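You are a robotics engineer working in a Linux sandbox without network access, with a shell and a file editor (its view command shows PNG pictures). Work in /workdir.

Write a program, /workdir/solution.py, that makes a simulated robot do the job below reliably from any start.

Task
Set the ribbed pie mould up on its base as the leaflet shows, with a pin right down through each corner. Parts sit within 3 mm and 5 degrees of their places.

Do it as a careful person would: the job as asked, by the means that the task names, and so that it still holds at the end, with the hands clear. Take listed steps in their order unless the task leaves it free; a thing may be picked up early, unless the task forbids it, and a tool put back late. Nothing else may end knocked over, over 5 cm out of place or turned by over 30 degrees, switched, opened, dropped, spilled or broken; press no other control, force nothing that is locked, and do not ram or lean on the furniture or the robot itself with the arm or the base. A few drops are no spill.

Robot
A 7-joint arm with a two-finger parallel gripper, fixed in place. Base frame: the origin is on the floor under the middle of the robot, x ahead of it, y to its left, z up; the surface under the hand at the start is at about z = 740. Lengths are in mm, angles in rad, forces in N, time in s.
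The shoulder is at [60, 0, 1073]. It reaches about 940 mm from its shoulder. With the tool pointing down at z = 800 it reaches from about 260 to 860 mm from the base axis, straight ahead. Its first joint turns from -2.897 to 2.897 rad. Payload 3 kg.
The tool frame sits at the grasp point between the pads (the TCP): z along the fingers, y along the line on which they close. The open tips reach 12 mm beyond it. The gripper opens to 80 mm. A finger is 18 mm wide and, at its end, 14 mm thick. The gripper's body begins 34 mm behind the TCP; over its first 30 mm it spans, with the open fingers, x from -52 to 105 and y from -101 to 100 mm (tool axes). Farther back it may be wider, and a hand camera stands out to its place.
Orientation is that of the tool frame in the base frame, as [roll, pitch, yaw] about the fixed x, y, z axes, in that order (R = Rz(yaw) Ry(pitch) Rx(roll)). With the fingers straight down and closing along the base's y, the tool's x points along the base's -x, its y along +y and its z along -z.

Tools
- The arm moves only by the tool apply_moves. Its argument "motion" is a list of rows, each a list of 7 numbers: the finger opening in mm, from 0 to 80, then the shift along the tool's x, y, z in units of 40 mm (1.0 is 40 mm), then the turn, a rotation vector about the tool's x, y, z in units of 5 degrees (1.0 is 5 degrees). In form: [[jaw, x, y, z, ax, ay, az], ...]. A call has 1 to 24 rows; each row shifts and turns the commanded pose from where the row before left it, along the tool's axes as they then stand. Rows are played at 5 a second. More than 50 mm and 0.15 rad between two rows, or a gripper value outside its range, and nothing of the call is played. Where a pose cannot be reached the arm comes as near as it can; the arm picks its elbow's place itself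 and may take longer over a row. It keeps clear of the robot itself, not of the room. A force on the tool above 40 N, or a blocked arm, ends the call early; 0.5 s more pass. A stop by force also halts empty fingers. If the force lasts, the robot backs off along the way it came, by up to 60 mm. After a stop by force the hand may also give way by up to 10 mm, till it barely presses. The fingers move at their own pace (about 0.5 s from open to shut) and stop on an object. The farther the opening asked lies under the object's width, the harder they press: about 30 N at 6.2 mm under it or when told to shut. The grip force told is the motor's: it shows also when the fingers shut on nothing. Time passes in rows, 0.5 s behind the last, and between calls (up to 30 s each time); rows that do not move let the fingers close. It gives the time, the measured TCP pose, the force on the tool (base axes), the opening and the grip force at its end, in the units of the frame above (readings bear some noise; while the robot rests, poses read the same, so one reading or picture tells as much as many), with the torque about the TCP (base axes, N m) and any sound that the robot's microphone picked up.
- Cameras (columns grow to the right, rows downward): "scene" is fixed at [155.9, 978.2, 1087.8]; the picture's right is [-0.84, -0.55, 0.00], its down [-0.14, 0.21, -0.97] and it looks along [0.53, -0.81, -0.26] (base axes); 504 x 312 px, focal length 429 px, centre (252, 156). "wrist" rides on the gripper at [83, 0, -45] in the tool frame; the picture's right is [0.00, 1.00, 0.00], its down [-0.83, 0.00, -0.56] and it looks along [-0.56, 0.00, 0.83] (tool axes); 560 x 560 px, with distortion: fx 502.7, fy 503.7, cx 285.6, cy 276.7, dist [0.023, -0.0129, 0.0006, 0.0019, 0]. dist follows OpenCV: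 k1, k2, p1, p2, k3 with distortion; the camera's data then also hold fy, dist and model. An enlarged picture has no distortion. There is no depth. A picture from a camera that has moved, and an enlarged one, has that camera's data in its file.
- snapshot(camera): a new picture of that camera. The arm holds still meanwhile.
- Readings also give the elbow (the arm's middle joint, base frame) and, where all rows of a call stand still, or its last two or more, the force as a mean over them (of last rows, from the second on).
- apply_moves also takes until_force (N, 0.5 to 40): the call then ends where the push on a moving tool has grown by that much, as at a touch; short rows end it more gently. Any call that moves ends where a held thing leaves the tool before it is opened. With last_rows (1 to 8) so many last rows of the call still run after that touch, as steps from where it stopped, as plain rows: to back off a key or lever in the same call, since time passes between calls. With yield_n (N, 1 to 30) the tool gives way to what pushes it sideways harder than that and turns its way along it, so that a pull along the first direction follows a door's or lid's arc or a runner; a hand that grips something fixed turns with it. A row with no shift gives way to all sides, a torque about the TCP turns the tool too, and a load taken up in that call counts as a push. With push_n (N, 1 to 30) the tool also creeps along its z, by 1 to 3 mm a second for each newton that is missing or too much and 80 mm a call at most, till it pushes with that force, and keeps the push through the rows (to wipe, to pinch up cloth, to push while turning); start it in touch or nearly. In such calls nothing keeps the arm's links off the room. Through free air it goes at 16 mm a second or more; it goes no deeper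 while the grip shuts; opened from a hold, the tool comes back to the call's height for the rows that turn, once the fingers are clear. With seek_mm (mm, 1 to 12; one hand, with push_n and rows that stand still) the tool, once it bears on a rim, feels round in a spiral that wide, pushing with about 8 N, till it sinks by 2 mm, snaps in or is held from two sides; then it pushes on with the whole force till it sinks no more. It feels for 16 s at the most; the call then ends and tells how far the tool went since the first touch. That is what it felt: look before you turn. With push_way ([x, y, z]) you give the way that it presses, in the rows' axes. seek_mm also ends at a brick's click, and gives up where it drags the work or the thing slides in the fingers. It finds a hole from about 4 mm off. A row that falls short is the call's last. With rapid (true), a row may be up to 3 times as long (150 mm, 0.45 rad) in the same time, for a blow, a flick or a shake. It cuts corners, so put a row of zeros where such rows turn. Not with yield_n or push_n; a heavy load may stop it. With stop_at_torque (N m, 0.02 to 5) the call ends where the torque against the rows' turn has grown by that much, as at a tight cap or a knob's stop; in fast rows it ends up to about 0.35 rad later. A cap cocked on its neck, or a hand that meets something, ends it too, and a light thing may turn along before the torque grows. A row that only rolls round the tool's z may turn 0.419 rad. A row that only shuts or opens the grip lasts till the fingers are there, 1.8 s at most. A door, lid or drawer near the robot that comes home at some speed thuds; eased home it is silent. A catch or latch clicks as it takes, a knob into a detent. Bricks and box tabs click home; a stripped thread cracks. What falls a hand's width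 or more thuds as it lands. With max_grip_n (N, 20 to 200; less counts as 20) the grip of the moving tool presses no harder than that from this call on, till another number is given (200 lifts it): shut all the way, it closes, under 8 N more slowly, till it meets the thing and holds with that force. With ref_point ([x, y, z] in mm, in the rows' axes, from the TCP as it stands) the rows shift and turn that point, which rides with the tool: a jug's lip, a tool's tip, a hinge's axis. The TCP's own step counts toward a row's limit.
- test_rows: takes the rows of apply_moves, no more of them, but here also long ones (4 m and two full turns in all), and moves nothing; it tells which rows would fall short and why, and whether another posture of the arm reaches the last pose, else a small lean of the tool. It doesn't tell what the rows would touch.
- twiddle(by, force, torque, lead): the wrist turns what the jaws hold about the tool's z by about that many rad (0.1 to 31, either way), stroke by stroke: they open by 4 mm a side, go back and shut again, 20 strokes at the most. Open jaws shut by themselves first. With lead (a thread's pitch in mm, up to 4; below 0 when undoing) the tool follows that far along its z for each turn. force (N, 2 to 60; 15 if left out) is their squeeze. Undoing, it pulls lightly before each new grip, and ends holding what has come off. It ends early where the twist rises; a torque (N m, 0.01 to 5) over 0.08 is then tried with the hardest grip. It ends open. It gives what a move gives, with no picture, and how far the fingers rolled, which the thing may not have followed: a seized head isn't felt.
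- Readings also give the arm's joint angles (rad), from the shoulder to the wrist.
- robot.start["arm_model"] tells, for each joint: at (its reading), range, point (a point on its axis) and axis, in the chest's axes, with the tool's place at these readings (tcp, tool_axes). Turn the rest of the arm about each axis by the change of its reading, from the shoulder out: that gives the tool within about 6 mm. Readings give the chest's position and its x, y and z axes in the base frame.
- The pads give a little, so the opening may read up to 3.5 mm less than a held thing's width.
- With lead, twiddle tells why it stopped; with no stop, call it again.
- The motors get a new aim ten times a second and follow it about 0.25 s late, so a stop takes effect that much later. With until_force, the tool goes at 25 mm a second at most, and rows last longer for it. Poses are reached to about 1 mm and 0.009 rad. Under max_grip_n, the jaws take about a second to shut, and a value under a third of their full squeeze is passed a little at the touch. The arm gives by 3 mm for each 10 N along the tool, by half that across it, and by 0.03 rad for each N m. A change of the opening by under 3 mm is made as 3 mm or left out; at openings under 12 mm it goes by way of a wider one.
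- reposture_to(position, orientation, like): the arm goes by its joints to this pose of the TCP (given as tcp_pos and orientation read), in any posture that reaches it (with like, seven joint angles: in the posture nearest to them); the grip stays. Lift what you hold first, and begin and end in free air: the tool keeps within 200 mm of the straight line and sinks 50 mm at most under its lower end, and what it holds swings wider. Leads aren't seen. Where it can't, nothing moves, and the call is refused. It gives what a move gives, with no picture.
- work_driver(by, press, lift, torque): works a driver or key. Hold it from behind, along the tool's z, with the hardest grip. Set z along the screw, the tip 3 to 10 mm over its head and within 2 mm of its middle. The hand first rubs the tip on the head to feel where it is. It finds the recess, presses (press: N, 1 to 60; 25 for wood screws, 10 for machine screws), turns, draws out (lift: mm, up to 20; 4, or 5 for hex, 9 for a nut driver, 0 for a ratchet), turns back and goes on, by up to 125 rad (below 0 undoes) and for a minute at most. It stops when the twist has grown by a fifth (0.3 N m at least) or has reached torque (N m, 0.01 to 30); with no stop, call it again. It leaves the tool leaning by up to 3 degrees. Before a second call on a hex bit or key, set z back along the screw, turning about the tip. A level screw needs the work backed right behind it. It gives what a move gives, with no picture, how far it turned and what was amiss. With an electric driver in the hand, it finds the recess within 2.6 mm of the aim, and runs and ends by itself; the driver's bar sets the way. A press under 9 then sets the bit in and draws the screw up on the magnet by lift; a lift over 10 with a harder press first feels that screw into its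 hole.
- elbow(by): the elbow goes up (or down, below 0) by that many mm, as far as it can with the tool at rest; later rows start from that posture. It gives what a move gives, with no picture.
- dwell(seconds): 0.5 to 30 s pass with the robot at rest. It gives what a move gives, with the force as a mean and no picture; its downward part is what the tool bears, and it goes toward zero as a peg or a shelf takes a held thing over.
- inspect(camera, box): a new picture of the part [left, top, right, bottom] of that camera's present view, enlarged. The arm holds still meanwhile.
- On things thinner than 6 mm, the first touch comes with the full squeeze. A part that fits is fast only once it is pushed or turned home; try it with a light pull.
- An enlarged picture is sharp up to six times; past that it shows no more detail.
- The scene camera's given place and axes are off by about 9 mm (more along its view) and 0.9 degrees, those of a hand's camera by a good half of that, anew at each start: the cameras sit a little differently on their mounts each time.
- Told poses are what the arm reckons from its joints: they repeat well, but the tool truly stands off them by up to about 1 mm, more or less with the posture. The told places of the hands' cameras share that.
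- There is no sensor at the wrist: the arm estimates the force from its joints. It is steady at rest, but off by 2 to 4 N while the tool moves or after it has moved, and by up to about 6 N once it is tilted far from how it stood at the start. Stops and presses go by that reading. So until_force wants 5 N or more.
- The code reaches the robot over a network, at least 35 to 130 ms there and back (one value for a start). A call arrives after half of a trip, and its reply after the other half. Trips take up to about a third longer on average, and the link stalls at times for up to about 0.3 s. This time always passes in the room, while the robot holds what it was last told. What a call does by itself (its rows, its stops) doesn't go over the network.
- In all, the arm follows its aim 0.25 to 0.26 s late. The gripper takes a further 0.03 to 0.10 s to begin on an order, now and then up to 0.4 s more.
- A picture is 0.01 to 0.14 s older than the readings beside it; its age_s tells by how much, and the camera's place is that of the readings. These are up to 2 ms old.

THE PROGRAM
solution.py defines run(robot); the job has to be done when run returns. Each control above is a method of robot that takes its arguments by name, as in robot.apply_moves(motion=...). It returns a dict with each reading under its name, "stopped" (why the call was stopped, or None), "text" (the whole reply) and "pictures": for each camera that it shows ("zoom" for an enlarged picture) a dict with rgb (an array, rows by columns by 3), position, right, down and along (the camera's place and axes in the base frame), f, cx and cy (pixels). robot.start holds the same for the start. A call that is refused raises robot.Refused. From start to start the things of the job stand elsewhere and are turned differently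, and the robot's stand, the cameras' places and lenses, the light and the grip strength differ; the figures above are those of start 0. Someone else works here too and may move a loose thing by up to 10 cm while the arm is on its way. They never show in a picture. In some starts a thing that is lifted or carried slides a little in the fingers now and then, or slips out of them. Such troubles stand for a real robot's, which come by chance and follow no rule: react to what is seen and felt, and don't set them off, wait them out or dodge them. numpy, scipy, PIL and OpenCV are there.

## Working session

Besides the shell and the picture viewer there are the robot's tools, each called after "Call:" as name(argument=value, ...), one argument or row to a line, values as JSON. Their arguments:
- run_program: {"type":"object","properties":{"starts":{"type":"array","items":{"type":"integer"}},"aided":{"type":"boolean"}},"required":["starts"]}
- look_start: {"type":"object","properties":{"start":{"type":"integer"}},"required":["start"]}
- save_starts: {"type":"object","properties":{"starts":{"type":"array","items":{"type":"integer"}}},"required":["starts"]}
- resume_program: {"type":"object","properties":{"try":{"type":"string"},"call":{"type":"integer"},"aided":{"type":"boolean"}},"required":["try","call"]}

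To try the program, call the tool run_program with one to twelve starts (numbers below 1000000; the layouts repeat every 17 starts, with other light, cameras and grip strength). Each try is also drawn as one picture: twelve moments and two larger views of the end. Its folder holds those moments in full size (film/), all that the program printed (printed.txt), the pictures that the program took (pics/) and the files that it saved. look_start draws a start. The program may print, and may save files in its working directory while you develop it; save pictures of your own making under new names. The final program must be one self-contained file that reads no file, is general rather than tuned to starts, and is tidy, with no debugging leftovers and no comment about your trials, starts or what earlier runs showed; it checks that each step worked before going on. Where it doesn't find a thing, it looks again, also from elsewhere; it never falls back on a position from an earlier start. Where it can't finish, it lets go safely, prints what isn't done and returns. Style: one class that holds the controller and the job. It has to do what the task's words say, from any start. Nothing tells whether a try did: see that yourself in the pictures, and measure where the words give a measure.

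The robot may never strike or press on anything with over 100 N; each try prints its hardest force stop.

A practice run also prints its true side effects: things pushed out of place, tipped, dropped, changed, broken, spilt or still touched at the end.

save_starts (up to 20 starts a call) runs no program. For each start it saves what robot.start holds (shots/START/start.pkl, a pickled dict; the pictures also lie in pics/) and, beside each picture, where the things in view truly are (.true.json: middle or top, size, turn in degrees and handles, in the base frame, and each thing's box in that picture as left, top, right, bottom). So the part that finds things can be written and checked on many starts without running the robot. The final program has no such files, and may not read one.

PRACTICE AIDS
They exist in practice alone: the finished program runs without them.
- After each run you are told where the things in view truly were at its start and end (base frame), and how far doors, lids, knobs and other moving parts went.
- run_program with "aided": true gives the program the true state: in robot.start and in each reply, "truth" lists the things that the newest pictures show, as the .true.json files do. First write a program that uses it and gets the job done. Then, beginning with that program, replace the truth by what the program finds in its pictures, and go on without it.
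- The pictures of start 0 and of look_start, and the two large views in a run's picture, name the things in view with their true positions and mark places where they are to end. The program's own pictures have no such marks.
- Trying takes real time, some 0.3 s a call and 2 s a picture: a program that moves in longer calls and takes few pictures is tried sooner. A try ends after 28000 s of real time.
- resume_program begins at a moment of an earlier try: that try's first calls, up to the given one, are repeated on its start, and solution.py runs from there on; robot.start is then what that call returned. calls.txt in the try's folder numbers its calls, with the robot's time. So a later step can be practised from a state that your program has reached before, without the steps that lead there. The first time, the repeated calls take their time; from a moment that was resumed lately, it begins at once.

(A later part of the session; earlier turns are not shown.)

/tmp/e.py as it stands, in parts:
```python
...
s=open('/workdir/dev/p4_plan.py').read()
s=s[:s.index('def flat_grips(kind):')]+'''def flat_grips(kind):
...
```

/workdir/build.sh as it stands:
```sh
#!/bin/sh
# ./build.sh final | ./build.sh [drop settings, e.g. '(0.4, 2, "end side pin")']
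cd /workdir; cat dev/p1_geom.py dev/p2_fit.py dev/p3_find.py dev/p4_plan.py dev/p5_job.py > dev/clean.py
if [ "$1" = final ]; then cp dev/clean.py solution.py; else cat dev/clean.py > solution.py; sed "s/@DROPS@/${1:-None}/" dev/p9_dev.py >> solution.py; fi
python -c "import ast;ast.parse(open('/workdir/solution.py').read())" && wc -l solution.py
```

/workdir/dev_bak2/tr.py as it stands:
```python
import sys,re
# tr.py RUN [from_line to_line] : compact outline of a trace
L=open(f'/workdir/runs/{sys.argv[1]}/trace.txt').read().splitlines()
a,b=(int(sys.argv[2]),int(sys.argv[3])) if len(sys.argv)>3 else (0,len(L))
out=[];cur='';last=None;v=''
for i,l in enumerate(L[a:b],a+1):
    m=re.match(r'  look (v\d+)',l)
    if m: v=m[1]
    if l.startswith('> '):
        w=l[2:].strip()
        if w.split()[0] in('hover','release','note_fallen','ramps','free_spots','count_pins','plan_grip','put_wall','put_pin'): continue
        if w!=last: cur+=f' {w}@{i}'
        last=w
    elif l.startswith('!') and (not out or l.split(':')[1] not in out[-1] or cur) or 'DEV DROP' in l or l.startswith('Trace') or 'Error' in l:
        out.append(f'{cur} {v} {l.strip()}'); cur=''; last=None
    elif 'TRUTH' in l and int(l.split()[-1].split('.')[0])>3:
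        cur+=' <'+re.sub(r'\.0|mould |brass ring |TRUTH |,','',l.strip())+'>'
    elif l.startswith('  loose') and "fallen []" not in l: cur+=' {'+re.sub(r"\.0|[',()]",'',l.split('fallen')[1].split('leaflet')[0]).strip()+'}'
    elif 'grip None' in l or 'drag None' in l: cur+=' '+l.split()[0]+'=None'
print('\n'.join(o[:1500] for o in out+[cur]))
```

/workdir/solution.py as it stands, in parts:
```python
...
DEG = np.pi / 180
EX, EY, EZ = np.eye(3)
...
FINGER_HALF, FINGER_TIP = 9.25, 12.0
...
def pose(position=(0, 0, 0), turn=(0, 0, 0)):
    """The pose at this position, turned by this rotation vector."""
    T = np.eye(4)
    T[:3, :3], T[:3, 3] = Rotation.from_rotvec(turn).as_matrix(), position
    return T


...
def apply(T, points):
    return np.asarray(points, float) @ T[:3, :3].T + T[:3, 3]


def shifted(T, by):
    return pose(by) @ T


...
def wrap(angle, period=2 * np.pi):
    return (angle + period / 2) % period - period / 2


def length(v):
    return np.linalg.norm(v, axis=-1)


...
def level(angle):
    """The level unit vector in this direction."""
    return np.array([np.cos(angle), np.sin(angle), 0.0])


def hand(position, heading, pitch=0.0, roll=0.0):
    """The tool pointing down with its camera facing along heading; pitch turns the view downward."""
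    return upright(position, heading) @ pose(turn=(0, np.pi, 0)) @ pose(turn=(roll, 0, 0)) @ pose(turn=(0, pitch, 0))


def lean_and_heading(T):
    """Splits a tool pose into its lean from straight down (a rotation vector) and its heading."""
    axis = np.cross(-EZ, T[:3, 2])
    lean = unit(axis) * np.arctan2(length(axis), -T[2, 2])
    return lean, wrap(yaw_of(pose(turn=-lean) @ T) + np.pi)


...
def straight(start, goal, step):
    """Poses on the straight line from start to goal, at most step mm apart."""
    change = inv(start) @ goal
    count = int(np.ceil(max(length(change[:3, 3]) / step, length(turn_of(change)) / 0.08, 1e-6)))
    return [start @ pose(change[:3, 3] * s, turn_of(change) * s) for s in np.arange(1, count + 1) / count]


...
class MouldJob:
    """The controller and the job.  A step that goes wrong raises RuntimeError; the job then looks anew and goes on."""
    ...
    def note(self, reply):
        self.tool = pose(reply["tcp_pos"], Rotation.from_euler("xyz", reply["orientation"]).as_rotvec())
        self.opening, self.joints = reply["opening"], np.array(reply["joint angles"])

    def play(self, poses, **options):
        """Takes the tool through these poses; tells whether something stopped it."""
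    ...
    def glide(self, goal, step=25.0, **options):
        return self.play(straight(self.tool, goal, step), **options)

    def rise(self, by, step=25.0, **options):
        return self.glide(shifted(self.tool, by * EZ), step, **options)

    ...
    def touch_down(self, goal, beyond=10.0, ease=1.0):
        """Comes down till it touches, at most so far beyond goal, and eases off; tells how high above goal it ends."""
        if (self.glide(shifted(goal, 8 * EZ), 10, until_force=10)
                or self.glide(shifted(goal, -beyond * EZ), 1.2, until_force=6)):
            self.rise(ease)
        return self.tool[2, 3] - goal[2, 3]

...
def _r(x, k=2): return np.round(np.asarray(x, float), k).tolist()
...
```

```bash
cd /workdir && grep -n -A28 "> raise_wall" runs/038_start0/trace.txt | cut -c1-220 | head -70
```

```text
150:> raise_wall 
151-> release
152-  #90 t184.2 jaws<release rows 3 [376.8, 338.7, 756.1] F [-3.6, 1.9, 1.2] op 74.3 q [0.5, 0.6, 0.2, 2.6, -0.3, -0.5, -3.4]  
153-  #91 t185.7 glide<rise rows 4 [376.5, 338.5, 786.0] F [-2.0, 0.6, 0.6] op 74.3 q [0.4, 0.5, 0.2, 2.7, -0.4, -0.5, -3.4]  
154-  #92 t186.7 glide<rise rows 2 [377.5, 337.7, 836.2] F [-3.9, -1.2, 0.5] op 74.3 q [0.2, 0.3, 0.4, 2.7, -0.6, -0.3, -3.2]  
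155-  #93 t192.2 travel<reach rows 24 [354.2, 348.5, 836.9] F [-1.9, -0.1, -0.9] op 29.9 q [2.2, 0.5, -1.1, 2.6, 0.7, 0.3, -1.0]  
156-  #94 t193.6 travel<reach rows 4 [350.5, 349.5, 819.0] F [0.9, 2.7, -2.0] op 29.9 q [2.2, 0.7, -1.1, 2.5, 0.8, 0.4, -0.7]  
157-  #95 t196.3 glide<touch_down rows 6 [351.1, 349.7, 765.6] F [-0.7, 1.1, 0.0] op 29.9 q [2.0, 0.7, -0.8, 2.5, 0.9, 0.3, -0.8]  
158-  #96 t198.2 glide<touch_down rows 15 [350.8, 349.6, 760.7] F [-0.1, 1.6, -0.3] op 29.9 q [2.0, 0.8, -0.8, 2.5, 1.0, 0.2, -0.8] STOP stopped in row 6: the force on the tool changed by as much a 
159-  #97 t199.0 glide<rise rows 1 [350.8, 349.6, 760.8] F [-0.3, 1.6, -0.2] op 29.9 q [2.0, 0.8, -0.8, 2.5, 1.0, 0.2, -0.8]  
160-> swing_up    
161-  #98 t204.5 glide<swing_up rows 24 [396.3, 332.5, 761.6] F [-2.1, 1.9, -1.7] op 29.9 q [1.8, 0.8, -0.8, 2.4, 0.9, 0.2, -0.9]  
162-  #99 t207.8 glide<swing_up rows 16 [414.8, 325.6, 761.9] F [-1.0, 2.7, -1.7] op 29.9 q [1.8, 0.8, -0.8, 2.4, 0.9, 0.2, -0.9] STOP stopped in row 14: the force on the tool changed by as much  
163-  #100 t212.3 swing_up<raise_wall rows 19 [419.0, 323.8, 785.7] F [-3.5, 3.8, 0.7] op 30.6 q [1.8, 0.7, -0.8, 2.4, 0.9, 0.3, -0.9]  
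164-  #101 t215.1 swing_up<raise_wall rows 11 [431.3, 319.3, 806.6] F [-8.1, 2.1, 6.9] op 30.6 q [1.9, 0.7, -0.9, 2.4, 0.8, 0.3, -0.9]  
165-  #102 t216.5 glide<raise_wall rows 7 [432.1, 319.4, 805.4] F [-0.4, 0.9, -0.1] op 29.9 q [1.9, 0.7, -0.9, 2.4, 0.8, 0.3, -0.9] STOP stopped in row 4: the force on the tool changed by as much a 
166-  #103 t217.9 jaws<lift rows 3 [432.0, 319.3, 805.6] F [-0.1, 0.7, 0.3] op 0.0 q [1.9, 0.7, -0.9, 2.4, 0.8, 0.3, -0.9]  
167-! raise_wall: the fingers did not close on the end
168-! stand_up: the fingers did not close on the end
169-> regroup
170-  #104 t219.4 jaws<regroup rows 3 [432.7, 318.8, 806.1] F [0.0, 0.8, 0.6] op 12.0 q [1.9, 0.7, -0.9, 2.4, 0.8, 0.3, -0.9]  
171-  #105 t221.4 glide<rise rows 7 [432.0, 318.9, 889.6] F [0.3, 1.3, 0.3] op 12.0 q [2.2, 0.6, -1.3, 2.5, 0.6, 0.5, -0.8]  
172-> check
173-  #106 t223.5 travel<look_from rows 7 [558.1, 220.2, 963.1] F [-0.3, -0.7, -0.2] op 79.8 q [1.6, 0.6, -1.2, 2.0, 0.4, 1.1, -1.1]  
174-  TRUTH mould end [429.0, 320.0, 746.0] -111.0 91
175-  look v32 #108
176-   fit track_base v32 mould_outline sup 0.89 n 166 d [-0.5, 0.1, 0.04] [0.0, 0.0, -0.1] eff 0.0
177-   fit track_base v32 box_outline sup 0.89 n 166 d [-0.0, 0.0, 0.0] [0.0, 0.0, -0.0] eff 0.0
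178-  loose [('pin', [705.0, -71.0, 823.0]), ('pin', [695.0, -27.0, 823.0]), ('pin', [685.0, 17.0, 823.0]), ('pin', [675.0, 61.0, 823.0]), ('end', [440.0, 73.0, 770.0]), ('side', [533.0, 513.0, 770.0]), ('side', [705.0, 
--
259:> raise_wall 
260-> release
261-  #145 t322.3 jaws<release rows 3 [403.1, 314.5, 753.3] F [-0.6, 1.1, 0.8] op 73.4 q [1.0, 0.5, -0.2, 2.5, 0.3, 0.2, -0.7]  
262-  #146 t323.7 glide<rise rows 4 [402.9, 314.3, 783.4] F [-1.9, 0.4, -0.3] op 73.4 q [1.0, 0.4, -0.2, 2.5, 0.3, 0.3, -0.7]  
263-  #147 t324.8 glide<rise rows 2 [402.8, 314.0, 833.5] F [-0.2, 0.3, 1.6] op 73.4 q [1.1, 0.2, -0.3, 2.5, 0.2, 0.4, -0.6]  
264-  #148 t326.2 travel<reach rows 4 [373.4, 314.7, 818.4] F [-0.7, 2.2, -0.5] op 30.4 q [1.5, 0.3, -0.7, 2.6, -0.5, 0.2, 0.1]  
265-  #149 t328.9 glide<touch_down rows 6 [371.8, 314.2, 765.9] F [-1.1, 1.8, 1.9] op 30.4 q [1.5, 0.5, -0.6, 2.6, -0.5, 0.1, 0.2]  
266-  #150 t331.4 glide<touch_down rows 15 [371.7, 314.3, 761.0] F [-0.6, 1.2, 1.4] op 30.4 q [1.4, 0.5, -0.6, 2.6, -0.4, 0.1, 0.2] STOP stopped in row 9: the force on the tool changed by as much a 
267-  #151 t332.2 glide<rise rows 1 [371.9, 314.3, 761.0] F [-0.9, 0.7, 1.6] op 30.4 q [1.4, 0.5, -0.6, 2.6, -0.4, 0.0, 0.2]  
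268-> swing_up    
269-  #152 t337.3 glide<swing_up rows 24 [405.9, 300.9, 761.3] F [-3.2, 0.8, -1.5] op 30.6 q [1.3, 0.5, -0.6, 2.5, -0.5, 0.0, 0.1] STOP stopped in row 22: the force on the tool changed by as much  
270-  #153 t341.8 swing_up<raise_wall rows 19 [409.4, 300.4, 783.8] F [-5.7, 2.9, -0.2] op 31.1 q [1.3, 0.4, -0.6, 2.6, -0.5, 0.1, 0.1]  
271-  #154 t344.6 swing_up<raise_wall rows 11 [422.0, 294.6, 806.5] F [-5.6, 4.7, 3.7] op 30.8 q [1.3, 0.4, -0.6, 2.6, -0.5, 0.2, 0.0]  
272-  #155 t346.1 glide<raise_wall rows 7 [423.3, 293.8, 805.7] F [-0.1, 3.7, -1.7] op 30.4 q [1.3, 0.4, -0.6, 2.6, -0.5, 0.2, 0.0] STOP stopped in row 4: the force on the tool changed by as much a 
273-  #156 t347.5 jaws<lift rows 3 [423.0, 294.0, 805.8] F [-0.4, 4.1, -1.5] op 0.0 q [1.3, 0.4, -0.6, 2.6, -0.5, 0.2, 0.0]  
274-! raise_wall: the fingers did not close on the end
275-! stand_up: the fingers did not close on the end
276-> regroup
277-  #157 t349.0 jaws<regroup rows 3 [422.9, 294.2, 805.8] F [-0.2, 3.5, -2.1] op 12.0 q [1.3, 0.4, -0.6, 2.6, -0.5, 0.2, 0.0]  
278-  #158 t351.0 glide<rise rows 7 [422.2, 293.3, 888.9] F [-1.0, 2.0, -2.6] op 12.0 q [1.4, 0.1, -0.7, 2.6, -0.6, 0.4, 0.0]  
279-> check
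280-  #159 t353.0 travel<look_from rows 6 [558.6, 218.9, 962.9] F [-1.7, 0.2, 0.7] op 80.0 q [1.2, 0.3, -0.8, 2.1, 0.1, 1.1, -0.8]  
281-  TRUTH mould end [418.0, 297.0, 746.0] -112.0 91
282-  look v43 #161
283-   fit track_base v43 mould_outline sup 0.92 n 166 d [-0.31, -0.05, 0.09] [0.0, 0.0, -0.04] eff 0.0
284-   fit track_base v43 box_outline sup 0.91 n 166 d [-0.0, 0.01, 0.03] [0.0, 0.0, -0.01] eff 0.0
285-  loose [('pin', [705.0, -71.0, 823.0]), ('pin', [695.0, -27.0, 823.0]), ('pin', [685.0, 17.0, 823.0]), ('pin', [675.0, 61.0, 823.0]), ('end', [440.0, 73.0, 770.0]), ('side', [533.0, 513.0, 770.0]), ('side', [705.0, 
286-> seek
287-  #162 t357.1 travel<look_from rows 6 [401.1, 264.9, 986.0] F [-0.1, 0.1, -0.6] op 80.0 q [0.6, -0.1, 0.0, 2.4, -0.0, 1.1, -0.0]  
--
367:> raise_wall 
368-> release
369-  #199 t457.6 jaws<release rows 3 [400.3, 304.5, 754.5] F [-1.0, 1.7, -0.9] op 73.1 q [0.8, 0.5, -0.1, 2.5, 0.1, 0.2, -0.5]  
370-  #200 t459.1 glide<rise rows 4 [399.9, 304.1, 784.1] F [-2.4, -0.5, 0.3] op 73.1 q [0.8, 0.4, -0.1, 2.5, 0.1, 0.3, -0.5]  
371-  #201 t460.1 glide<rise rows 2 [399.6, 304.0, 834.4] F [-1.3, -0.1, -0.1] op 73.1 q [0.8, 0.2, -0.1, 2.5, 0.0, 0.4, -0.5]  
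372-  #202 t461.5 travel<reach rows 4 [373.1, 315.1, 818.4] F [0.7, 2.8, 1.2] op 30.4 q [1.2, 0.3, -0.4, 2.6, -0.7, 0.3, 0.3]  
373-  #203 t464.2 glide<touch_down rows 6 [373.1, 314.6, 766.2] F [-0.6, 1.1, -1.9] op 30.4 q [1.3, 0.4, -0.5, 2.5, -0.8, 0.1, 0.5]  
374-  #204 t466.5 glide<touch_down rows 15 [372.9, 315.0, 761.1] F [-0.4, 0.0, -1.6] op 30.4 q [1.3, 0.5, -0.5, 2.5, -0.8, 0.1, 0.5] STOP stopped in row 8: the force on the tool changed by as much a 
375-  #205 t467.3 glide<rise rows 1 [373.3, 314.1, 761.3] F [-0.9, 0.2, -1.7] op 30.4 q [1.3, 0.5, -0.5, 2.5, -0.8, 0.1, 0.5]  
376-> swing_up    
```

```bash
cd /workdir && cat dev/x6.py; python dev/tr.py 038_start1 | head -20; grep -n -A22 "> raise_wall" runs/038_start1/trace.txt | cut -c1-200 | head -80
```

```text
def run(robot):
    J = MouldJob.__new__(MouldJob); J.robot = robot; J.note(robot.start); J.jaw = 0.0; J.held = None
    place = Record(out=level(69 * DEG), run=60)
    ims = []
    def truth(tag):
        r = robot.snapshot(camera='wrist'); ims.append(r['pictures']['wrist']['rgb'][200:, 100:460])
        s = robot.snapshot(camera='scene'); T = r['truth'] + s['truth']
        b = [np.array(x['centre']) for x in T if x['name'] == 'mould base'][0]
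        w = [x for x in T if x['name'] == 'mould side' and length(x['centre'] - b) < 200][0]
        print(tag, 'finger', _r([(J.tool[:3, 3] - b) @ place.out - 59.8 - 9.25, J.tool[2, 3] - 752], 1), 'wall', _r([(w['centre'] - b) @ place.out - 59.8, w['centre'][2] - 740], 1), 90 - w['tilt'], w['foot_top_z'], 'base', b[:2])
    play = J.play
    def split(poses, **k):
        if len(poses) != 20: r = play(poses, **k); truth('whole'); return r
        for i in range(0, 20, 3): play(poses[i:i + 3], **k); truth(i)
    J.play = split
    J.swing_up(place, 52, 57, 46)
    J.glide(shifted(J.tool, 8 * place.out), 4)
    J.rise(60)
    cv2.imwrite('m.png', np.vstack([np.hstack(ims[i:i + 5]) for i in (0, 5)])[..., ::-1])
 calibrate@1 seek@55 survey@56 <end [526 90 746] -51 91> {[end [526 90 746]]} {[end [526 90 746]]} stand_up@127 take@128 raise_wall@146 swing_up@156 v31 ! raise_wall: the fingers did not close on the end
 regroup@164 check@167 <end [481 248 746] -66 91> seek@175 {[end [482 248 746]]} grip=None drag end@202 seek@210 <end [499 152 746] -66 91> {[end [499 151 746]]} stand_up@236 take@237 raise_wall@257 swing_up@266 check@310 pick end@318 take@325 check@370 pick side@380 take@387 check@434 pick side@446 take@453 check@498 pick pin@512 take@522 check@566 pick pin@582 take@592 check@636 pick pin@654 take@664 check@709 pick pin@729 take@739 check@786
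146:> raise_wall 
147-> release
148-  #88 t160.4 jaws<release rows 3 [461.7, 240.0, 752.9] F [-0.6, 0.0, 0.0] op 73.3 q [0.6, 0.5, -0.1, 2.5, 0.2, 0.2, -1.6]  
149-  #89 t161.8 glide<rise rows 4 [461.3, 240.3, 783.8] F [-1.0, 0.7, -2.1] op 73.3 q [0.7, 0.4, -0.1, 2.5, 0.1, 0.3, -1.6]  
150-  #90 t162.8 glide<rise rows 2 [461.2, 240.1, 833.5] F [-1.4, -1.1, -1.1] op 73.3 q [0.7, 0.2, -0.1, 2.5, 0.1, 0.4, -1.5]  
151-  #91 t168.5 travel<reach rows 24 [436.7, 228.8, 832.6] F [-0.5, 0.6, 0.3] op 29.4 q [1.0, 0.2, -0.2, 2.6, 1.1, -0.1, 0.7]  
152-  #92 t169.5 travel<reach rows 2 [436.1, 228.8, 818.5] F [0.9, -0.9, -0.3] op 29.4 q [0.8, 0.3, 0.0, 2.6, 1.5, -0.1, 0.4]  
153-  #93 t172.2 glide<touch_down rows 6 [435.3, 228.7, 764.7] F [-0.4, -1.1, 1.4] op 29.4 q [1.0, 0.5, -0.3, 2.4, 2.1, 0.0, -0.2]  
154-  #94 t174.3 glide<touch_down rows 14 [435.0, 227.8, 760.5] F [-0.6, -0.9, 1.5] op 29.6 q [1.0, 0.5, -0.3, 2.4, 2.2, 0.0, -0.2] STOP stopped in row 7: the force on the tool changed by as much a 
155-  #95 t175.1 glide<rise rows 1 [435.0, 228.0, 760.8] F [-0.5, -0.8, 0.5] op 29.4 q [1.0, 0.5, -0.3, 2.4, 2.2, 0.0, -0.2]  
156-> swing_up    
157-  #96 t179.8 glide<swing_up rows 24 [467.9, 243.1, 761.2] F [-3.3, -1.9, 0.6] op 29.8 q [0.9, 0.6, -0.1, 2.3, 1.9, -0.0, -0.0] STOP stopped in row 21: the force on the tool changed by as much  
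158-  #97 t184.2 swing_up<raise_wall rows 19 [470.7, 244.6, 783.0] F [-4.6, -4.0, -0.6] op 30.1 q [0.7, 0.5, 0.1, 2.4, 1.6, -0.1, 0.3]  
159-  #98 t187.1 swing_up<raise_wall rows 11 [483.8, 250.1, 806.8] F [-7.0, -3.6, 3.9] op 30.1 q [0.9, 0.4, -0.2, 2.4, 1.2, -0.0, 0.7]  
160-  #99 t188.4 glide<raise_wall rows 7 [485.2, 250.7, 805.7] F [-0.3, 0.0, -1.2] op 29.4 q [0.9, 0.4, -0.2, 2.4, 1.2, -0.0, 0.7] STOP stopped in row 4: the force on the tool changed by as much a 
161-  #100 t189.8 jaws<lift rows 3 [485.3, 251.2, 806.3] F [0.5, -0.3, -0.5] op 0.0 q [0.9, 0.4, -0.2, 2.4, 1.2, -0.0, 0.7]  
162-! raise_wall: the fingers did not close on the end
163-! stand_up: the fingers did not close on the end
164-> regroup
165-  #101 t191.2 jaws<regroup rows 3 [485.2, 251.2, 806.2] F [0.4, -0.2, -0.6] op 12.0 q [0.9, 0.4, -0.2, 2.4, 1.2, -0.0, 0.7]  
166-  #102 t193.2 glide<rise rows 7 [485.2, 251.3, 889.6] F [0.6, -0.1, -1.5] op 12.0 q [1.5, 0.2, -0.9, 2.6, 0.6, 0.1, 1.3]  
167-> check
168-  #103 t199.1 travel<look_from rows 24 [608.9, 276.7, 986.0] F [-1.0, -0.2, -0.1] op 80.0 q [1.3, 0.4, -0.8, 2.0, 0.1, 0.9, -1.0]  
--
257:> raise_wall 
258-> release
259-  #146 t305.6 jaws<release rows 3 [460.6, 239.4, 754.0] F [-1.3, -0.5, 0.2] op 73.3 q [0.7, 0.5, -0.1, 2.5, 0.2, 0.2, 1.5]  
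260-  #147 t306.9 glide<rise rows 4 [460.6, 239.7, 783.9] F [-1.2, 0.0, -1.6] op 73.3 q [0.7, 0.4, -0.1, 2.5, 0.2, 0.3, 1.6]  
261-  #148 t308.2 glide<rise rows 3 [460.9, 239.5, 833.9] F [0.5, 1.1, -1.4] op 73.3 q [0.7, 0.2, -0.2, 2.5, 0.1, 0.4, 1.6]  
262-  #149 t309.6 travel<reach rows 4 [435.2, 228.9, 818.9] F [0.6, -0.3, 0.6] op 30.2 q [0.7, 0.3, -0.2, 2.8, 0.1, -0.2, 1.7]  
263-  #150 t312.3 glide<touch_down rows 6 [435.7, 228.4, 765.6] F [0.5, -0.5, 1.0] op 30.2 q [0.7, 0.5, -0.1, 2.7, 0.0, -0.3, 1.7]  
264-  #151 t314.2 glide<touch_down rows 15 [435.3, 228.0, 760.8] F [1.1, -0.7, 1.1] op 30.2 q [0.6, 0.5, -0.1, 2.7, 0.0, -0.3, 1.7] STOP stopped in row 6: the force on the tool changed by as much a 
265-  #152 t315.0 glide<rise rows 1 [435.2, 228.2, 761.9] F [1.0, -0.3, -0.6] op 30.2 q [0.6, 0.5, -0.1, 2.7, 0.0, -0.3, 1.7]  
266-> swing_up    
267-  #153 t319.9 glide<swing_up rows 24 [468.2, 242.7, 760.7] F [-2.0, -0.9, -0.6] op 30.4 q [0.6, 0.5, -0.1, 2.6, 0.0, -0.3, 1.7] STOP stopped in row 22: the force on the tool changed by as much  
268-  #154 t324.3 swing_up<raise_wall rows 19 [471.8, 244.4, 783.9] F [-5.8, -1.4, 1.3] op 30.9 q [0.6, 0.4, -0.1, 2.6, 0.0, -0.2, 1.7]  
269-  #155 t327.1 swing_up<raise_wall rows 11 [484.0, 250.1, 806.4] F [-9.2, -5.6, 6.6] op 31.0 q [0.7, 0.4, -0.1, 2.6, 0.1, -0.1, 1.6]  
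270-  #156 t329.1 glide<raise_wall rows 7 [497.1, 256.1, 792.6] F [-0.5, -0.7, -0.2] op 30.2 q [0.6, 0.4, -0.1, 2.5, 0.1, -0.1, 1.6]  
271-  #157 t330.5 jaws<lift rows 3 [495.4, 255.5, 792.5] F [-2.6, -1.9, 0.3] op 3.4 q [0.6, 0.4, -0.1, 2.5, 0.1, -0.1, 1.6]  
272-  #158 t331.9 glide<lift rows 4 [486.9, 251.4, 825.4] F [0.2, -0.8, -0.2] op 3.4 q [0.7, 0.3, -0.1, 2.6, 0.1, -0.1, 1.6]  
273-  #159 t332.9 glide<lift rows 2 [472.4, 245.5, 873.6] F [0.4, 0.5, -1.8] op 3.4 q [0.8, 0.1, -0.3, 2.7, 0.0, 0.0, 1.7]  
274-  #160 t334.4 glide<raise_wall rows 4 [473.0, 245.6, 889.0] F [0.0, 0.5, -1.8] op 3.4 q [0.8, 0.1, -0.3, 2.5, 0.1, 0.6, 1.6]  
275-  look v43 #161
276-   inhand truth-est [0.8, 0.1, -2.5] tilt 0 yaw -0.2
277-   fit raise_wall v43 wall_outline sup 0.82 n 173 d [1.38, 0.27, -2.66] [0.25, -0.35, 0.11] eff 2.5
278-  loose [('pin', [841.0, 35.0, 822.0]), ('pin', [831.0, 79.0, 822.0]), ('pin', [821.0, 123.0, 822.0]), ('pin', [811.0, 167.0, 822.0]), ('end', [696.0, 57.0, 770.0]), ('side', [677.0, 539.0, 770.0]
279-> put_wall
```

```bash
cd /workdir && diff dev_bak5/p5_job.py dev/p5_job.py | grep -n -A60 "def swing_up" | head -120; ls runs/037* runs/036*; cat runs/037*/printed.txt | head -40
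```

```text
227:<     def swing_up(self, place, across, up):
228-<         """Pushes a lying part against the base's edge and swings it upright: the tool goes so far across and up."""
229----
230:>     def swing_up(self, place, across, up, degrees):
231->         """Pushes a lying part against the base's edge and swings it up, so far along an arc with these half axes.
232-> 
233->         A hand that holds the part straightens up on the way.  Gives the pose in which the edge was met.
234->         """
235-747,752c804,809
236-<         top = start[:3, 3] - across * place.out + up * EZ
237-<         first, rest = np.arcsin(lift / up), (self.tool[:3, 3] - top) @ place.out
238-<         poses = [shifted(pose(turn=lean * np.cos(angle) / np.cos(first)) @ hand((0, 0, 0), heading),
239-<                          top + rest * np.cos(angle) / np.cos(first) * place.out - up * (1 - np.sin(angle)) * EZ)
240-<                  for angle in np.linspace(first, np.pi / 2, 21)[1:]]
241-<         if self.play(poses, until_force=20):
242----
243->         hinge = start[:3, 3] - across * place.out
244->         rest = (self.tool[:3, 3] - hinge) @ place.out
245->         angles = np.linspace(np.arcsin(lift / up), degrees * DEG, round(degrees / 4.3))
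246->         poses = [pose(hinge + rest * share * place.out + up * np.sin(angle) * EZ, lean * (share if self.held else 1))
247->                  @ hand((0, 0, 0), heading) for angle, share in zip(angles, np.cos(angles) / np.cos(angles[0]))]
248->         if self.play(poses[1:], until_force=20):
249-753a811,848
250->         return start
251-> 
252->     def raise_pin(self, place):
253->         """Lets the held pin, which lies at the base's edge, turn upright between the pads."""
254->         ring, reach = self.held.pose[:3, 3], PIN_LENGTH * np.cos(RING_SKEW)
255->         turned = inv(hand((0, 0, 0), lean_and_heading(self.tool)[1])) @ upright((0, 0, 0), yaw_of(place.pose))
256->         self.swing_up(place, reach - SHAFT_R, reach, 90)
257->         self.held.pose = shifted(turned, ring)
258->         self.glide(shifted(self.tool, 30 * place.out + 8 * EZ), 10)
259->         view = self.look()
260->         leans = [pose(turn=(tilt * DEG, skew, 0)) for tilt in both_ways((0, 8, 16)) for skew in both_ways((0, RING_SKEW))]
261->         found = best_fit([view], pin_outline, view.tool @ self.held.pose, leans,
262->                          (1.5, 2, 1.5, 0.1, 0.06, 0.02), (4, 2, 1.2, 0.6), orange, enough=0.7)
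263->         if found.support < 0.45:
264->             self.let_go()
265->             raise RuntimeError("the pin did not stand up")
266->         self.held.pose = self.held.taken = spun(inv(view.tool) @ found.pose, self.held.width)
267->         self.rise(95)
268-> 
269->     def raise_wall(self, place):
270->         """Lets go of the held wall, which lies at the base's edge, scoops it up by its bead and grips it upright."""
271->         kind, scoop = self.held.kind, place.scoop
272->         self.release()
273->         self.jaw = SCOOP_OPENING
274->         self.reach(shifted(scoop.hand, 60 * EZ))
275->         if self.touch_down(scoop.hand, ease=0.7) > 4:
276->             raise RuntimeError(f"the fingers did not get behind the {kind.name}")
277->         start = self.swing_up(place, 52, 57, 50)
278->         self.glide(shifted(start, 34 * EZ - 29 * place.out), 2.5, until_force=15)
279->         self.lift(kind, scoop.held, kind.thickness)
280->         self.glide(shifted(hand((0, 0, 0), lean_and_heading(self.tool)[1]), self.tool[:3, 3] + 15 * EZ))
281->         view = self.look()
282->         shifts = [pose((x, 0, z)) for x in both_ways((0, 3, 6)) for z in range(-12, 7, 3)]
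283->         found = best_fit([view], wall_outline(kind), view.tool @ scoop.held, shifts, (2, 0.7, 2, 0.02, 0.04, 0.01),
284->                          (2.5, 1.2, 0.6, 0.3))
285->         if found.support < 0.4:
286->             return self.set_aside()
287->         self.held.pose = inv(view.tool) @ found.pose
288-756c851
289-<         """Takes a fallen part to the base's edge and stands it up there.  A pin then goes straight to its corner."""
290----
runs/036_start8:
calls.txt
film
film.png
pics
printed.txt
solution.py
trace.txt

runs/037_start8:
calls.txt
film
film.png
m.png
pics
printed.txt
solution.py
trace.txt
whole finger [61.7, 2.4] wall [31.5, 6.0] 0 [740.0, 753.0] base [697. 114.]
whole finger [58.1, 26.0] wall [29.3, 18.0] 22 [741.0, 775.0] base [697. 114.]
0 finger [52.6, 33.7] wall [27.1, 24.0] 34 [741.0, 787.0] base [697. 114.]
3 finger [46.5, 41.5] wall [23.9, 28.0] 44 [742.0, 794.0] base [697. 114.]
6 finger [40.1, 47.4] wall [21.7, 31.0] 54 [741.0, 800.0] base [697. 114.]
9 finger [33.4, 48.5] wall [18.5, 33.0] 62 [743.0, 804.0] base [697. 114.]
12 finger [24.8, 48.7] wall [14.1, 36.0] 71 [744.0, 808.0] base [697. 114.]
15 finger [17.9, 51.2] wall [10.9, 37.0] 78 [746.0, 809.0] base [697. 114.]
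18 finger [10.0, 52.7] wall [6.8, 39.0] 85 [747.0, 810.0] base [697. 114.]
whole finger [18.1, 51.0] wall [10.9, 37.0] 78 [746.0, 809.0] base [697. 114.]
whole finger [15.6, 104.7] wall [44.2, 6.0] 0 [740.0, 753.0] base [697. 114.]
```

```bash
cd /workdir && python dev/tr.py 038_start8 | cut -c1-260 | head -8; grep -n -A16 "> raise_wall" runs/038_start8/trace.txt | cut -c1-170 | head -40; sed -n 88,96p runs/038_start0/calls.txt | cut -c1-150
```

```text
 calibrate@1 seek@55 survey@56 <side [524 371 746] -86 90> <end [554 -58 746] -98 91> {[side [525 370 747] end [555 -59 746]]} {[side [525 370 747] end [555 -59 746]]} stand_up@151 take@152 v34 ! stand_up: the side slipped out of the fingers
 regroup@168 check@171 <side [514 202 746] -112 90> {[end [555 -59 746]]} seek@178 {[side [515 202 747] end [555 -59 746]]} stand_up@203 take@204 raise_wall@223 swing_up@232 v41 ! raise_wall: the fingers did not close on the side
 regroup@241 check@244 <side [571 196 746] -112 90> {[end [555 -59 746]]} seek@251 {[side [572 196 747] end [555 -59 746]]} stand_up@276 take@277 raise_wall@295 swing_up@304 v48 ! raise_wall: the fingers did not close on the side
 regroup@312 check@315 {[end [555 -59 746]]} seek@321 {[side [570 195 747] end [555 -59 746]]} stand_up@346 take@347 <side [514 179 746] -114 90> v55 ! take: the side is not where it was
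 regroup@357 check@360 {[end [555 -59 746]]} seek@366 {[side [515 178 747] end [555 -59 746]]} stand_up@391 take@392 raise_wall@411 swing_up@420 v62 ! raise_wall: the fingers did not close on the side
 regroup@429 check@432 {[end [555 -59 746]]} seek@438 {[side [575 196 747] end [555 -59 746]]} drag side@461 seek@469 <side [530 213 746] -112 90> {[side [531 212 747] end [555 -59 746]]} stand_up@495 take@496 raise_wall@515 swing_up@524 v73 ! raise_wall: the 
 regroup@533 check@536 {[end [555 -59 746]]} seek@543 {[side [571 197 747] end [555 -59 746]]} drag side@566 seek@574 <side [534 229 746] -111 90> {[side [536 228 747] end [555 -59 746]]} stand_up@600 take@601 v84 ! take: the side slipped out of the fingers
 regroup@616 check@619 <side [538 228 746] -110 90> {[end [555 -59 746]]} seek@626 {[side [539 228 747] end [555 -59 746]]} stand_up@651 take@652 raise_wall@670 swing_up@679 v91 ! raise_wall: the fingers did not close on the side
223:> raise_wall 
224-> release
225-  #121 t232.9 jaws<release rows 3 [515.9, 212.8, 754.1] F [1.1, -1.3, 1.0] op 73.5 q [0.7, 0.5, -0.2, 2.3, 0.3, 0.3, -1.0]  
226-  #122 t234.1 glide<rise rows 3 [515.6, 212.8, 784.3] F [0.8, -0.2, 0.5] op 73.5 q [0.7, 0.4, -0.2, 2.4, 0.3, 0.4, -1.0]  
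227-  #123 t235.3 glide<rise rows 3 [515.5, 212.8, 833.9] F [0.3, -0.9, -0.1] op 73.5 q [0.7, 0.3, -0.3, 2.4, 0.2, 0.5, -0.9]  
228-  #124 t236.7 travel<reach rows 4 [478.7, 195.6, 819.2] F [0.7, -1.2, 0.8] op 29.8 q [1.2, 0.3, -0.7, 2.6, -0.4, 0.1, -0.3]  
229-  #125 t239.4 glide<touch_down rows 6 [478.7, 195.6, 768.3] F [1.8, -1.6, 1.6] op 29.8 q [1.1, 0.5, -0.6, 2.6, -0.3, -0.1, -0.3]  
230-  #126 t241.7 glide<touch_down rows 16 [478.0, 195.8, 761.4] F [1.0, -1.5, 0.7] op 29.8 q [1.1, 0.5, -0.6, 2.6, -0.3, -0.1, -0.3] STOP stopped in row 9: the force on 
231-  #127 t242.5 glide<rise rows 1 [478.0, 195.8, 761.4] F [0.7, -1.6, 1.1] op 29.8 q [1.1, 0.5, -0.6, 2.6, -0.3, -0.1, -0.3]  
232-> swing_up    
233-  #128 t247.9 glide<swing_up rows 24 [522.6, 178.7, 762.6] F [0.8, -1.2, 1.0] op 29.8 q [0.9, 0.6, -0.5, 2.5, -0.4, -0.0, -0.4]  
234-  #129 t251.2 glide<swing_up rows 16 [542.1, 171.5, 762.8] F [-0.8, -0.4, 0.8] op 30.0 q [0.8, 0.6, -0.4, 2.4, -0.4, -0.0, -0.4] STOP stopped in row 13: the force on 
235-  #130 t255.5 swing_up<raise_wall rows 19 [546.1, 169.9, 785.4] F [-5.9, 1.7, 0.9] op 30.9 q [0.8, 0.5, -0.4, 2.4, -0.4, 0.0, -0.4]  
236-  #131 t258.3 swing_up<raise_wall rows 11 [559.1, 165.0, 808.1] F [-6.6, 0.3, 5.5] op 30.7 q [0.7, 0.4, -0.4, 2.4, -0.4, 0.1, -0.5]  
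237-  #132 t259.7 glide<raise_wall rows 7 [560.1, 164.6, 807.2] F [1.2, -0.6, 0.5] op 29.8 q [0.7, 0.4, -0.4, 2.4, -0.4, 0.1, -0.5] STOP stopped in row 4: the force on th
238-  #133 t261.1 jaws<lift rows 3 [560.2, 164.6, 807.4] F [1.6, -0.7, -0.2] op 0.0 q [0.8, 0.4, -0.4, 2.4, -0.4, 0.1, -0.5]  
239-! raise_wall: the fingers did not close on the side
--
295:> raise_wall 
296-> release
297-  #160 t316.0 jaws<release rows 3 [568.7, 257.0, 753.8] F [0.2, -0.9, 0.7] op 73.7 q [0.5, 0.6, -0.1, 2.1, 0.1, 0.4, -0.8]  
298-  #161 t317.4 glide<rise rows 4 [568.0, 257.1, 784.2] F [1.0, -1.9, 1.2] op 73.7 q [0.5, 0.6, -0.1, 2.1, 0.1, 0.5, -0.8]  
299-  #162 t318.4 glide<rise rows 2 [568.0, 257.6, 833.9] F [0.7, -1.4, -0.1] op 73.7 q [0.5, 0.4, -0.1, 2.1, 0.1, 0.6, -0.8]  
300-  #163 t319.8 travel<reach rows 4 [509.3, 183.3, 819.3] F [1.1, -1.3, 1.7] op 30.4 q [0.9, 0.3, -0.5, 2.5, -0.5, 0.1, -0.3]  
301-  #164 t322.4 glide<touch_down rows 6 [509.5, 183.3, 767.3] F [1.9, -1.1, 1.0] op 30.4 q [0.9, 0.5, -0.5, 2.5, -0.5, -0.0, -0.2]  
302-  #165 t324.3 glide<touch_down rows 16 [509.5, 183.2, 761.9] F [0.0, -1.3, 1.5] op 30.4 q [0.9, 0.6, -0.5, 2.5, -0.5, -0.1, -0.2] STOP stopped in row 6: the force on 
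303-  #166 t325.1 glide<rise rows 1 [509.6, 183.3, 762.8] F [0.6, -1.2, 0.3] op 30.4 q [0.9, 0.5, -0.5, 2.5, -0.5, -0.1, -0.2]  
304-> swing_up    
305-  #167 t330.2 glide<swing_up rows 24 [542.7, 170.5, 762.1] F [-1.2, -0.4, 0.2] op 30.9 q [0.8, 0.6, -0.4, 2.4, -0.5, -0.0, -0.3] STOP stopped in row 22: the force on 
306-  #168 t334.5 swing_up<raise_wall rows 19 [546.6, 169.1, 784.8] F [-5.4, 0.2, 1.6] op 31.3 q [0.7, 0.5, -0.4, 2.4, -0.5, 0.0, -0.3]  
307-  #169 t337.3 swing_up<raise_wall rows 11 [559.9, 163.7, 808.2] F [-6.3, 1.7, 7.4] op 31.3 q [0.7, 0.4, -0.4, 2.4, -0.5, 0.1, -0.4]  
308-  #170 t338.7 glide<raise_wall rows 7 [561.0, 162.6, 806.7] F [1.1, -1.7, 2.0] op 30.4 q [0.7, 0.4, -0.4, 2.4, -0.5, 0.1, -0.4] STOP stopped in row 4: the force on th
309-  #171 t340.1 jaws<lift rows 3 [560.7, 163.1, 807.1] F [1.1, -1.1, 0.4] op 0.0 q [0.7, 0.4, -0.4, 2.4, -0.5, 0.1, -0.3]  
310-! raise_wall: the fingers did not close on the side
311-! stand_up: the fingers did not close on the side
--
411:> raise_wall 
412-> release
413-  #215 t432.8 jaws<release rows 3 [517.9, 212.0, 758.9] F [0.7, -2.2, 0.6] op 74.3 q [0.6, 0.5, -0.1, 2.3, 0.2, 0.3, -0.9]  
414-  #216 t433.9 glide<rise rows 3 [518.4, 212.1, 789.0] F [0.2, -2.0, -1.8] op 74.3 q [0.6, 0.4, -0.2, 2.4, 0.2, 0.4, -0.9]  
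88 181.9 s apply_moves
89 182.7 s apply_moves
90 184.2 s apply_moves
91 185.7 s apply_moves
92 186.7 s apply_moves
93 192.2 s apply_moves
94 193.6 s apply_moves
95 196.3 s apply_moves
96 198.2 s apply_moves
```

```bash
cd /workdir && cat > dev/x9.py <<'EOF'

def run(robot):
    J = MouldJob.__new__(MouldJob); J.robot = robot; J.note(robot.start); J.held = None
    NAME, out, HALF, OFF = @ARGS@
    out = level(out * DEG); side = np.cross(EZ, out); S = Record()
    def truth():
        r = robot.snapshot(camera='wrist'); s = robot.snapshot(camera='scene'); T = r['truth'] + s['truth']
        b = [np.array(x['centre']) for x in T if x['name'] == 'mould base'][0]
        w = min([x for x in T if x['name'] == NAME], key=lambda x: length(x['centre'] - b))
        S.edge = b + HALF * out - 4 * EZ; S.w = w
        return _r([(w['centre'] - S.edge) @ out, w['centre'][2] - 740], 1), 'angle', 90 - w['tilt'], w['foot_top_z']
    def at(far, high, lean, opening):
        T0 = hand((0, 0, 0), S.heading); R = pose(turn=lean * DEG * np.cross(EZ, out)) @ T0
        lip = apply(R, (0, np.sign(R[:3, 1] @ out) * opening / 2, FINGER_TIP))
        return shifted(R, S.ref + far * out + high * EZ - lip)
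    def lip(opening):
        p = apply(J.tool, (0, np.sign(J.tool[:3, 1] @ out) * opening / 2, FINGER_TIP)) - S.edge
        return _r([p @ out, p[2]], 1)
    h = lean_and_heading(J.tool)[1]; a = np.arctan2(out[1], out[0])
    S.heading = min((a + np.pi / 2, a - np.pi / 2), key=lambda x: abs(wrap(x - h)))
    def force():
        f = np.array(robot.dwell(seconds=0.5)['ft_force']); return _r([f @ out, f[2]], 1)
    for opening, path in VARIANTS:
        J.jaw = opening; print('---', opening, path, truth())
        along = (S.w['centre'] - S.edge) @ side; run_ = (S.w['centre'] - S.edge) @ out - 31
        S.ref = S.edge + (along - OFF * np.sign(level(S.heading) @ side)) * side
        lean0 = path[0][2]
        J.glide(at(61.8 + run_ + 8, 60, lean0, opening)); J.touch_down(at(61.8 + run_ + 8, 3, lean0, opening), ease=0.5); print('down', lip(opening))
        J.glide(shifted(J.tool, -(run_ + 20) * out), 2, until_force=8); print('edge', lip(opening), truth())
        J.glide(shifted(J.tool, 2.5 * out)); J.rise(-6, 1.2, until_force=6); J.rise(0.3); J.glide(shifted(J.tool, -8 * out), 1.5, until_force=6); print('edge', lip(opening), truth())
        S.ref = S.ref + (lip(opening)[0] - 61.8 + (S.edge - S.ref) @ out) * out
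        start = J.tool
        J.play([start] * 4 + straight(start, at(61.8, path[0][1], lean0, opening), 1.6), push_n=7, push_way=(-out @ start[:3, :3]).tolist())
        print('lift', lip(opening), force(), truth())
        for far, high, lean in path[1:]:
            st = J.glide(at(far, high, lean, opening), 2.5, until_force=20); print((far, high, lean), lip(opening), 'STOP' if st else '', force(), truth())
        J.glide(at(75, 40, lean0, opening), 4); J.rise(50)
VARIANTS = [(44, [(0, 26, 10), (52.4, 37, 10), (45.5, 42, 10), (39, 42, 10), (33, 40, 10)]),
            (44, [(0, 26, 10), (52, 37, 16), (44.5, 43, 20), (37, 43, 20), (31, 40, 20)]),
            (44, [(0, 26, 10), (52.4, 37, 10), (45.5, 45, 10), (39, 50, 10), (33, 46, 10)]),
            (44, [(0, 26, 10), (45, 33, 20), (31, 38, 20)])]
EOF
./build.sh >/dev/null && sed "s/@ARGS@/'mould side', 159, 114.8, 30/" dev/x9.py >> solution.py
```

```text
(no output)
```

Call:
resume_program(
  try="038_start8",
  call=123,
  aided=true,
)

```text
start 8: the program ran to its end; ended at 374 s after 141 calls; force stops 0; side effects: none; picture: runs/039_start8/film.png
truly, at the start (base frame, mm): mould base middle [698.0, 116.0, 744.0], turned -21.0 degrees; mould end middle [428.0, 34.0, 771.0], turned -103.0 degrees; mould side middle [561.0, 373.0, 771.0], turned -86.0 degrees; mould end middle [515.0, -53.0, 771.0], turned -98.0 degrees; mould side middle [640.0, 419.0, 771.0], turned -82.0 degrees; brass ring pin middle [712.0, -43.0, 790.0], turned -86.0 degrees; brass ring pin middle [716.0, -88.0, 790.0], turned -86.0 degrees; brass ring pin middle [718.0, -133.0, 790.0], turned -86.0 degrees; brass ring pin middle [722.0, -177.0, 790.0], turned -86.0 degrees; pin holder middle [716.0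, -111.0, 758.0], turned -86.0 degrees
truly, at the end (base frame, mm): mould base middle [699.0, 115.0, 744.0], turned -21.0 degrees; mould end middle [428.0, 34.0, 771.0], turned -103.0 degrees; mould side middle [569.0, 193.0, 746.0], turned -110.0 degrees; mould end middle [554.0, -58.0, 746.0], turned -98.0 degrees; mould side middle [640.0, 419.0, 771.0], turned -82.0 degrees; brass ring pin middle [712.0, -43.0, 790.0], turned -86.0 degrees; brass ring pin middle [716.0, -88.0, 790.0], turned -86.0 degrees; brass ring pin middle [718.0, -133.0, 790.0], turned -86.0 degrees; brass ring pin middle [722.0, -177.0, 790.0], turned -86.0 degrees; pin holder middle [716.0, -111.0, 758.0], turned -86.0 degrees; leaflet middle [959.0, 136.0, 873.0], turned -88.0 degrees
--- 44 [(0, 26, 10), (52.4, 37, 10), (45.5, 42, 10), (39, 42, 10), (33, 40, 10)] ([90.8, 6.0], 'angle', 0, [740.0, 753.0])
down [130.1, 3.4]
edge [61.7, 6.0] ([31.5, 6.0], 'angle', 0, [740.0, 753.0])
edge [61.2, 3.5] ([31.5, 6.0], 'angle', 0, [740.0, 753.0])
lift [57.3, 26.8] [4.6, 1.1] ([28.9, 18.0], 'angle', 22, [740.0, 776.0])
(52.4, 37, 10) [49.3, 37.1]  [-1.0, 0.2] ([26.3, 24.0], 'angle', 40, [739.0, 789.0])
(45.5, 42, 10) [44.9, 42.3]  [-0.6, 0.7] ([24.5, 27.0], 'angle', 48, [739.0, 794.0])
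(39, 42, 10) [37.7, 41.4]  [0.3, 1.0] ([22.2, 29.0], 'angle', 56, [740.0, 798.0])
(33, 40, 10) [32.4, 40.6]  [0.1, 0.7] ([20.4, 30.0], 'angle', 62, [740.0, 800.0])
--- 44 [(0, 26, 10), (52, 37, 16), (44.5, 43, 20), (37, 43, 20), (31, 40, 20)] ([33.9, 6.0], 'angle', 0, [740.0, 753.0])
down [72.7, 3.4]
edge [60.7, 3.8] ([31.1, 6.0], 'angle', 0, [740.0, 753.0])
edge [60.9, 3.4] ([31.1, 6.0], 'angle', 0, [740.0, 753.0])
lift [57.7, 26.4] [3.8, 0.8] ([28.9, 18.0], 'angle', 22, [741.0, 776.0])
(52, 37, 16) [50.0, 37.8]  [-0.0, 0.7] ([26.7, 24.0], 'angle', 39, [739.0, 789.0])
(44.5, 43, 20) [42.3, 42.9]  [-0.5, -0.2] ([24.5, 27.0], 'angle', 50, [739.0, 795.0])
(37, 43, 20) [36.3, 42.1]  [-0.7, 0.1] ([22.6, 29.0], 'angle', 56, [740.0, 798.0])
(31, 40, 20) [30.2, 40.3]  [-1.9, -0.2] ([20.4, 30.0], 'angle', 61, [740.0, 800.0])
--- 44 [(0, 26, 10), (52.4, 37, 10), (45.5, 45, 10), (39, 50, 10), (33, 46, 10)] ([32.1, 6.0], 'angle', 0, [740.0, 753.0])
down [71.4, 3.6]
edge [61.0, 4.1] ([30.8, 6.0], 'angle', 0, [740.0, 753.0])
edge [60.9, 3.6] ([30.8, 6.0], 'angle', 0, [740.0, 753.0])
lift [57.2, 27.0] [3.1, 1.1] ([29.9, 18.0], 'angle', 22, [741.0, 776.0])
(52.4, 37, 10) [50.5, 37.1]  [0.0, -0.3] ([27.6, 24.0], 'angle', 40, [739.0, 789.0])
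(45.5, 45, 10) [45.5, 44.7]  [-1.6, -0.1] ([25.4, 27.0], 'angle', 49, [739.0, 795.0])
(39, 50, 10) [39.3, 49.9]  [0.1, -0.5] ([22.2, 29.0], 'angle', 57, [740.0, 799.0])
(33, 46, 10) [32.5, 46.1]  [-1.1, 0.9] ([20.0, 30.0], 'angle', 64, [740.0, 801.0])
--- 44 [(0, 26, 10), (45, 33, 20), (31, 38, 20)] ([34.9, 6.0], 'angle', 0, [740.0, 753.0])
down [74.1, 3.6]
edge [61.5, 4.4] ([31.7, 6.0], 'angle', 0, [740.0, 753.0])
edge [61.5, 3.5] ([31.7, 6.0], 'angle', 0, [740.0, 753.0])
lift [57.6, 27.6] [4.2, 0.3] ([29.9, 18.0], 'angle', 22, [741.0, 776.0])
(45, 33, 20) [43.1, 32.3]  [-1.5, 0.0] ([26.3, 26.0], 'angle', 45, [739.0, 793.0])
(31, 38, 20) [30.0, 38.1]  [-0.7, -0.7] ([20.9, 30.0], 'angle', 60, [740.0, 800.0])
```

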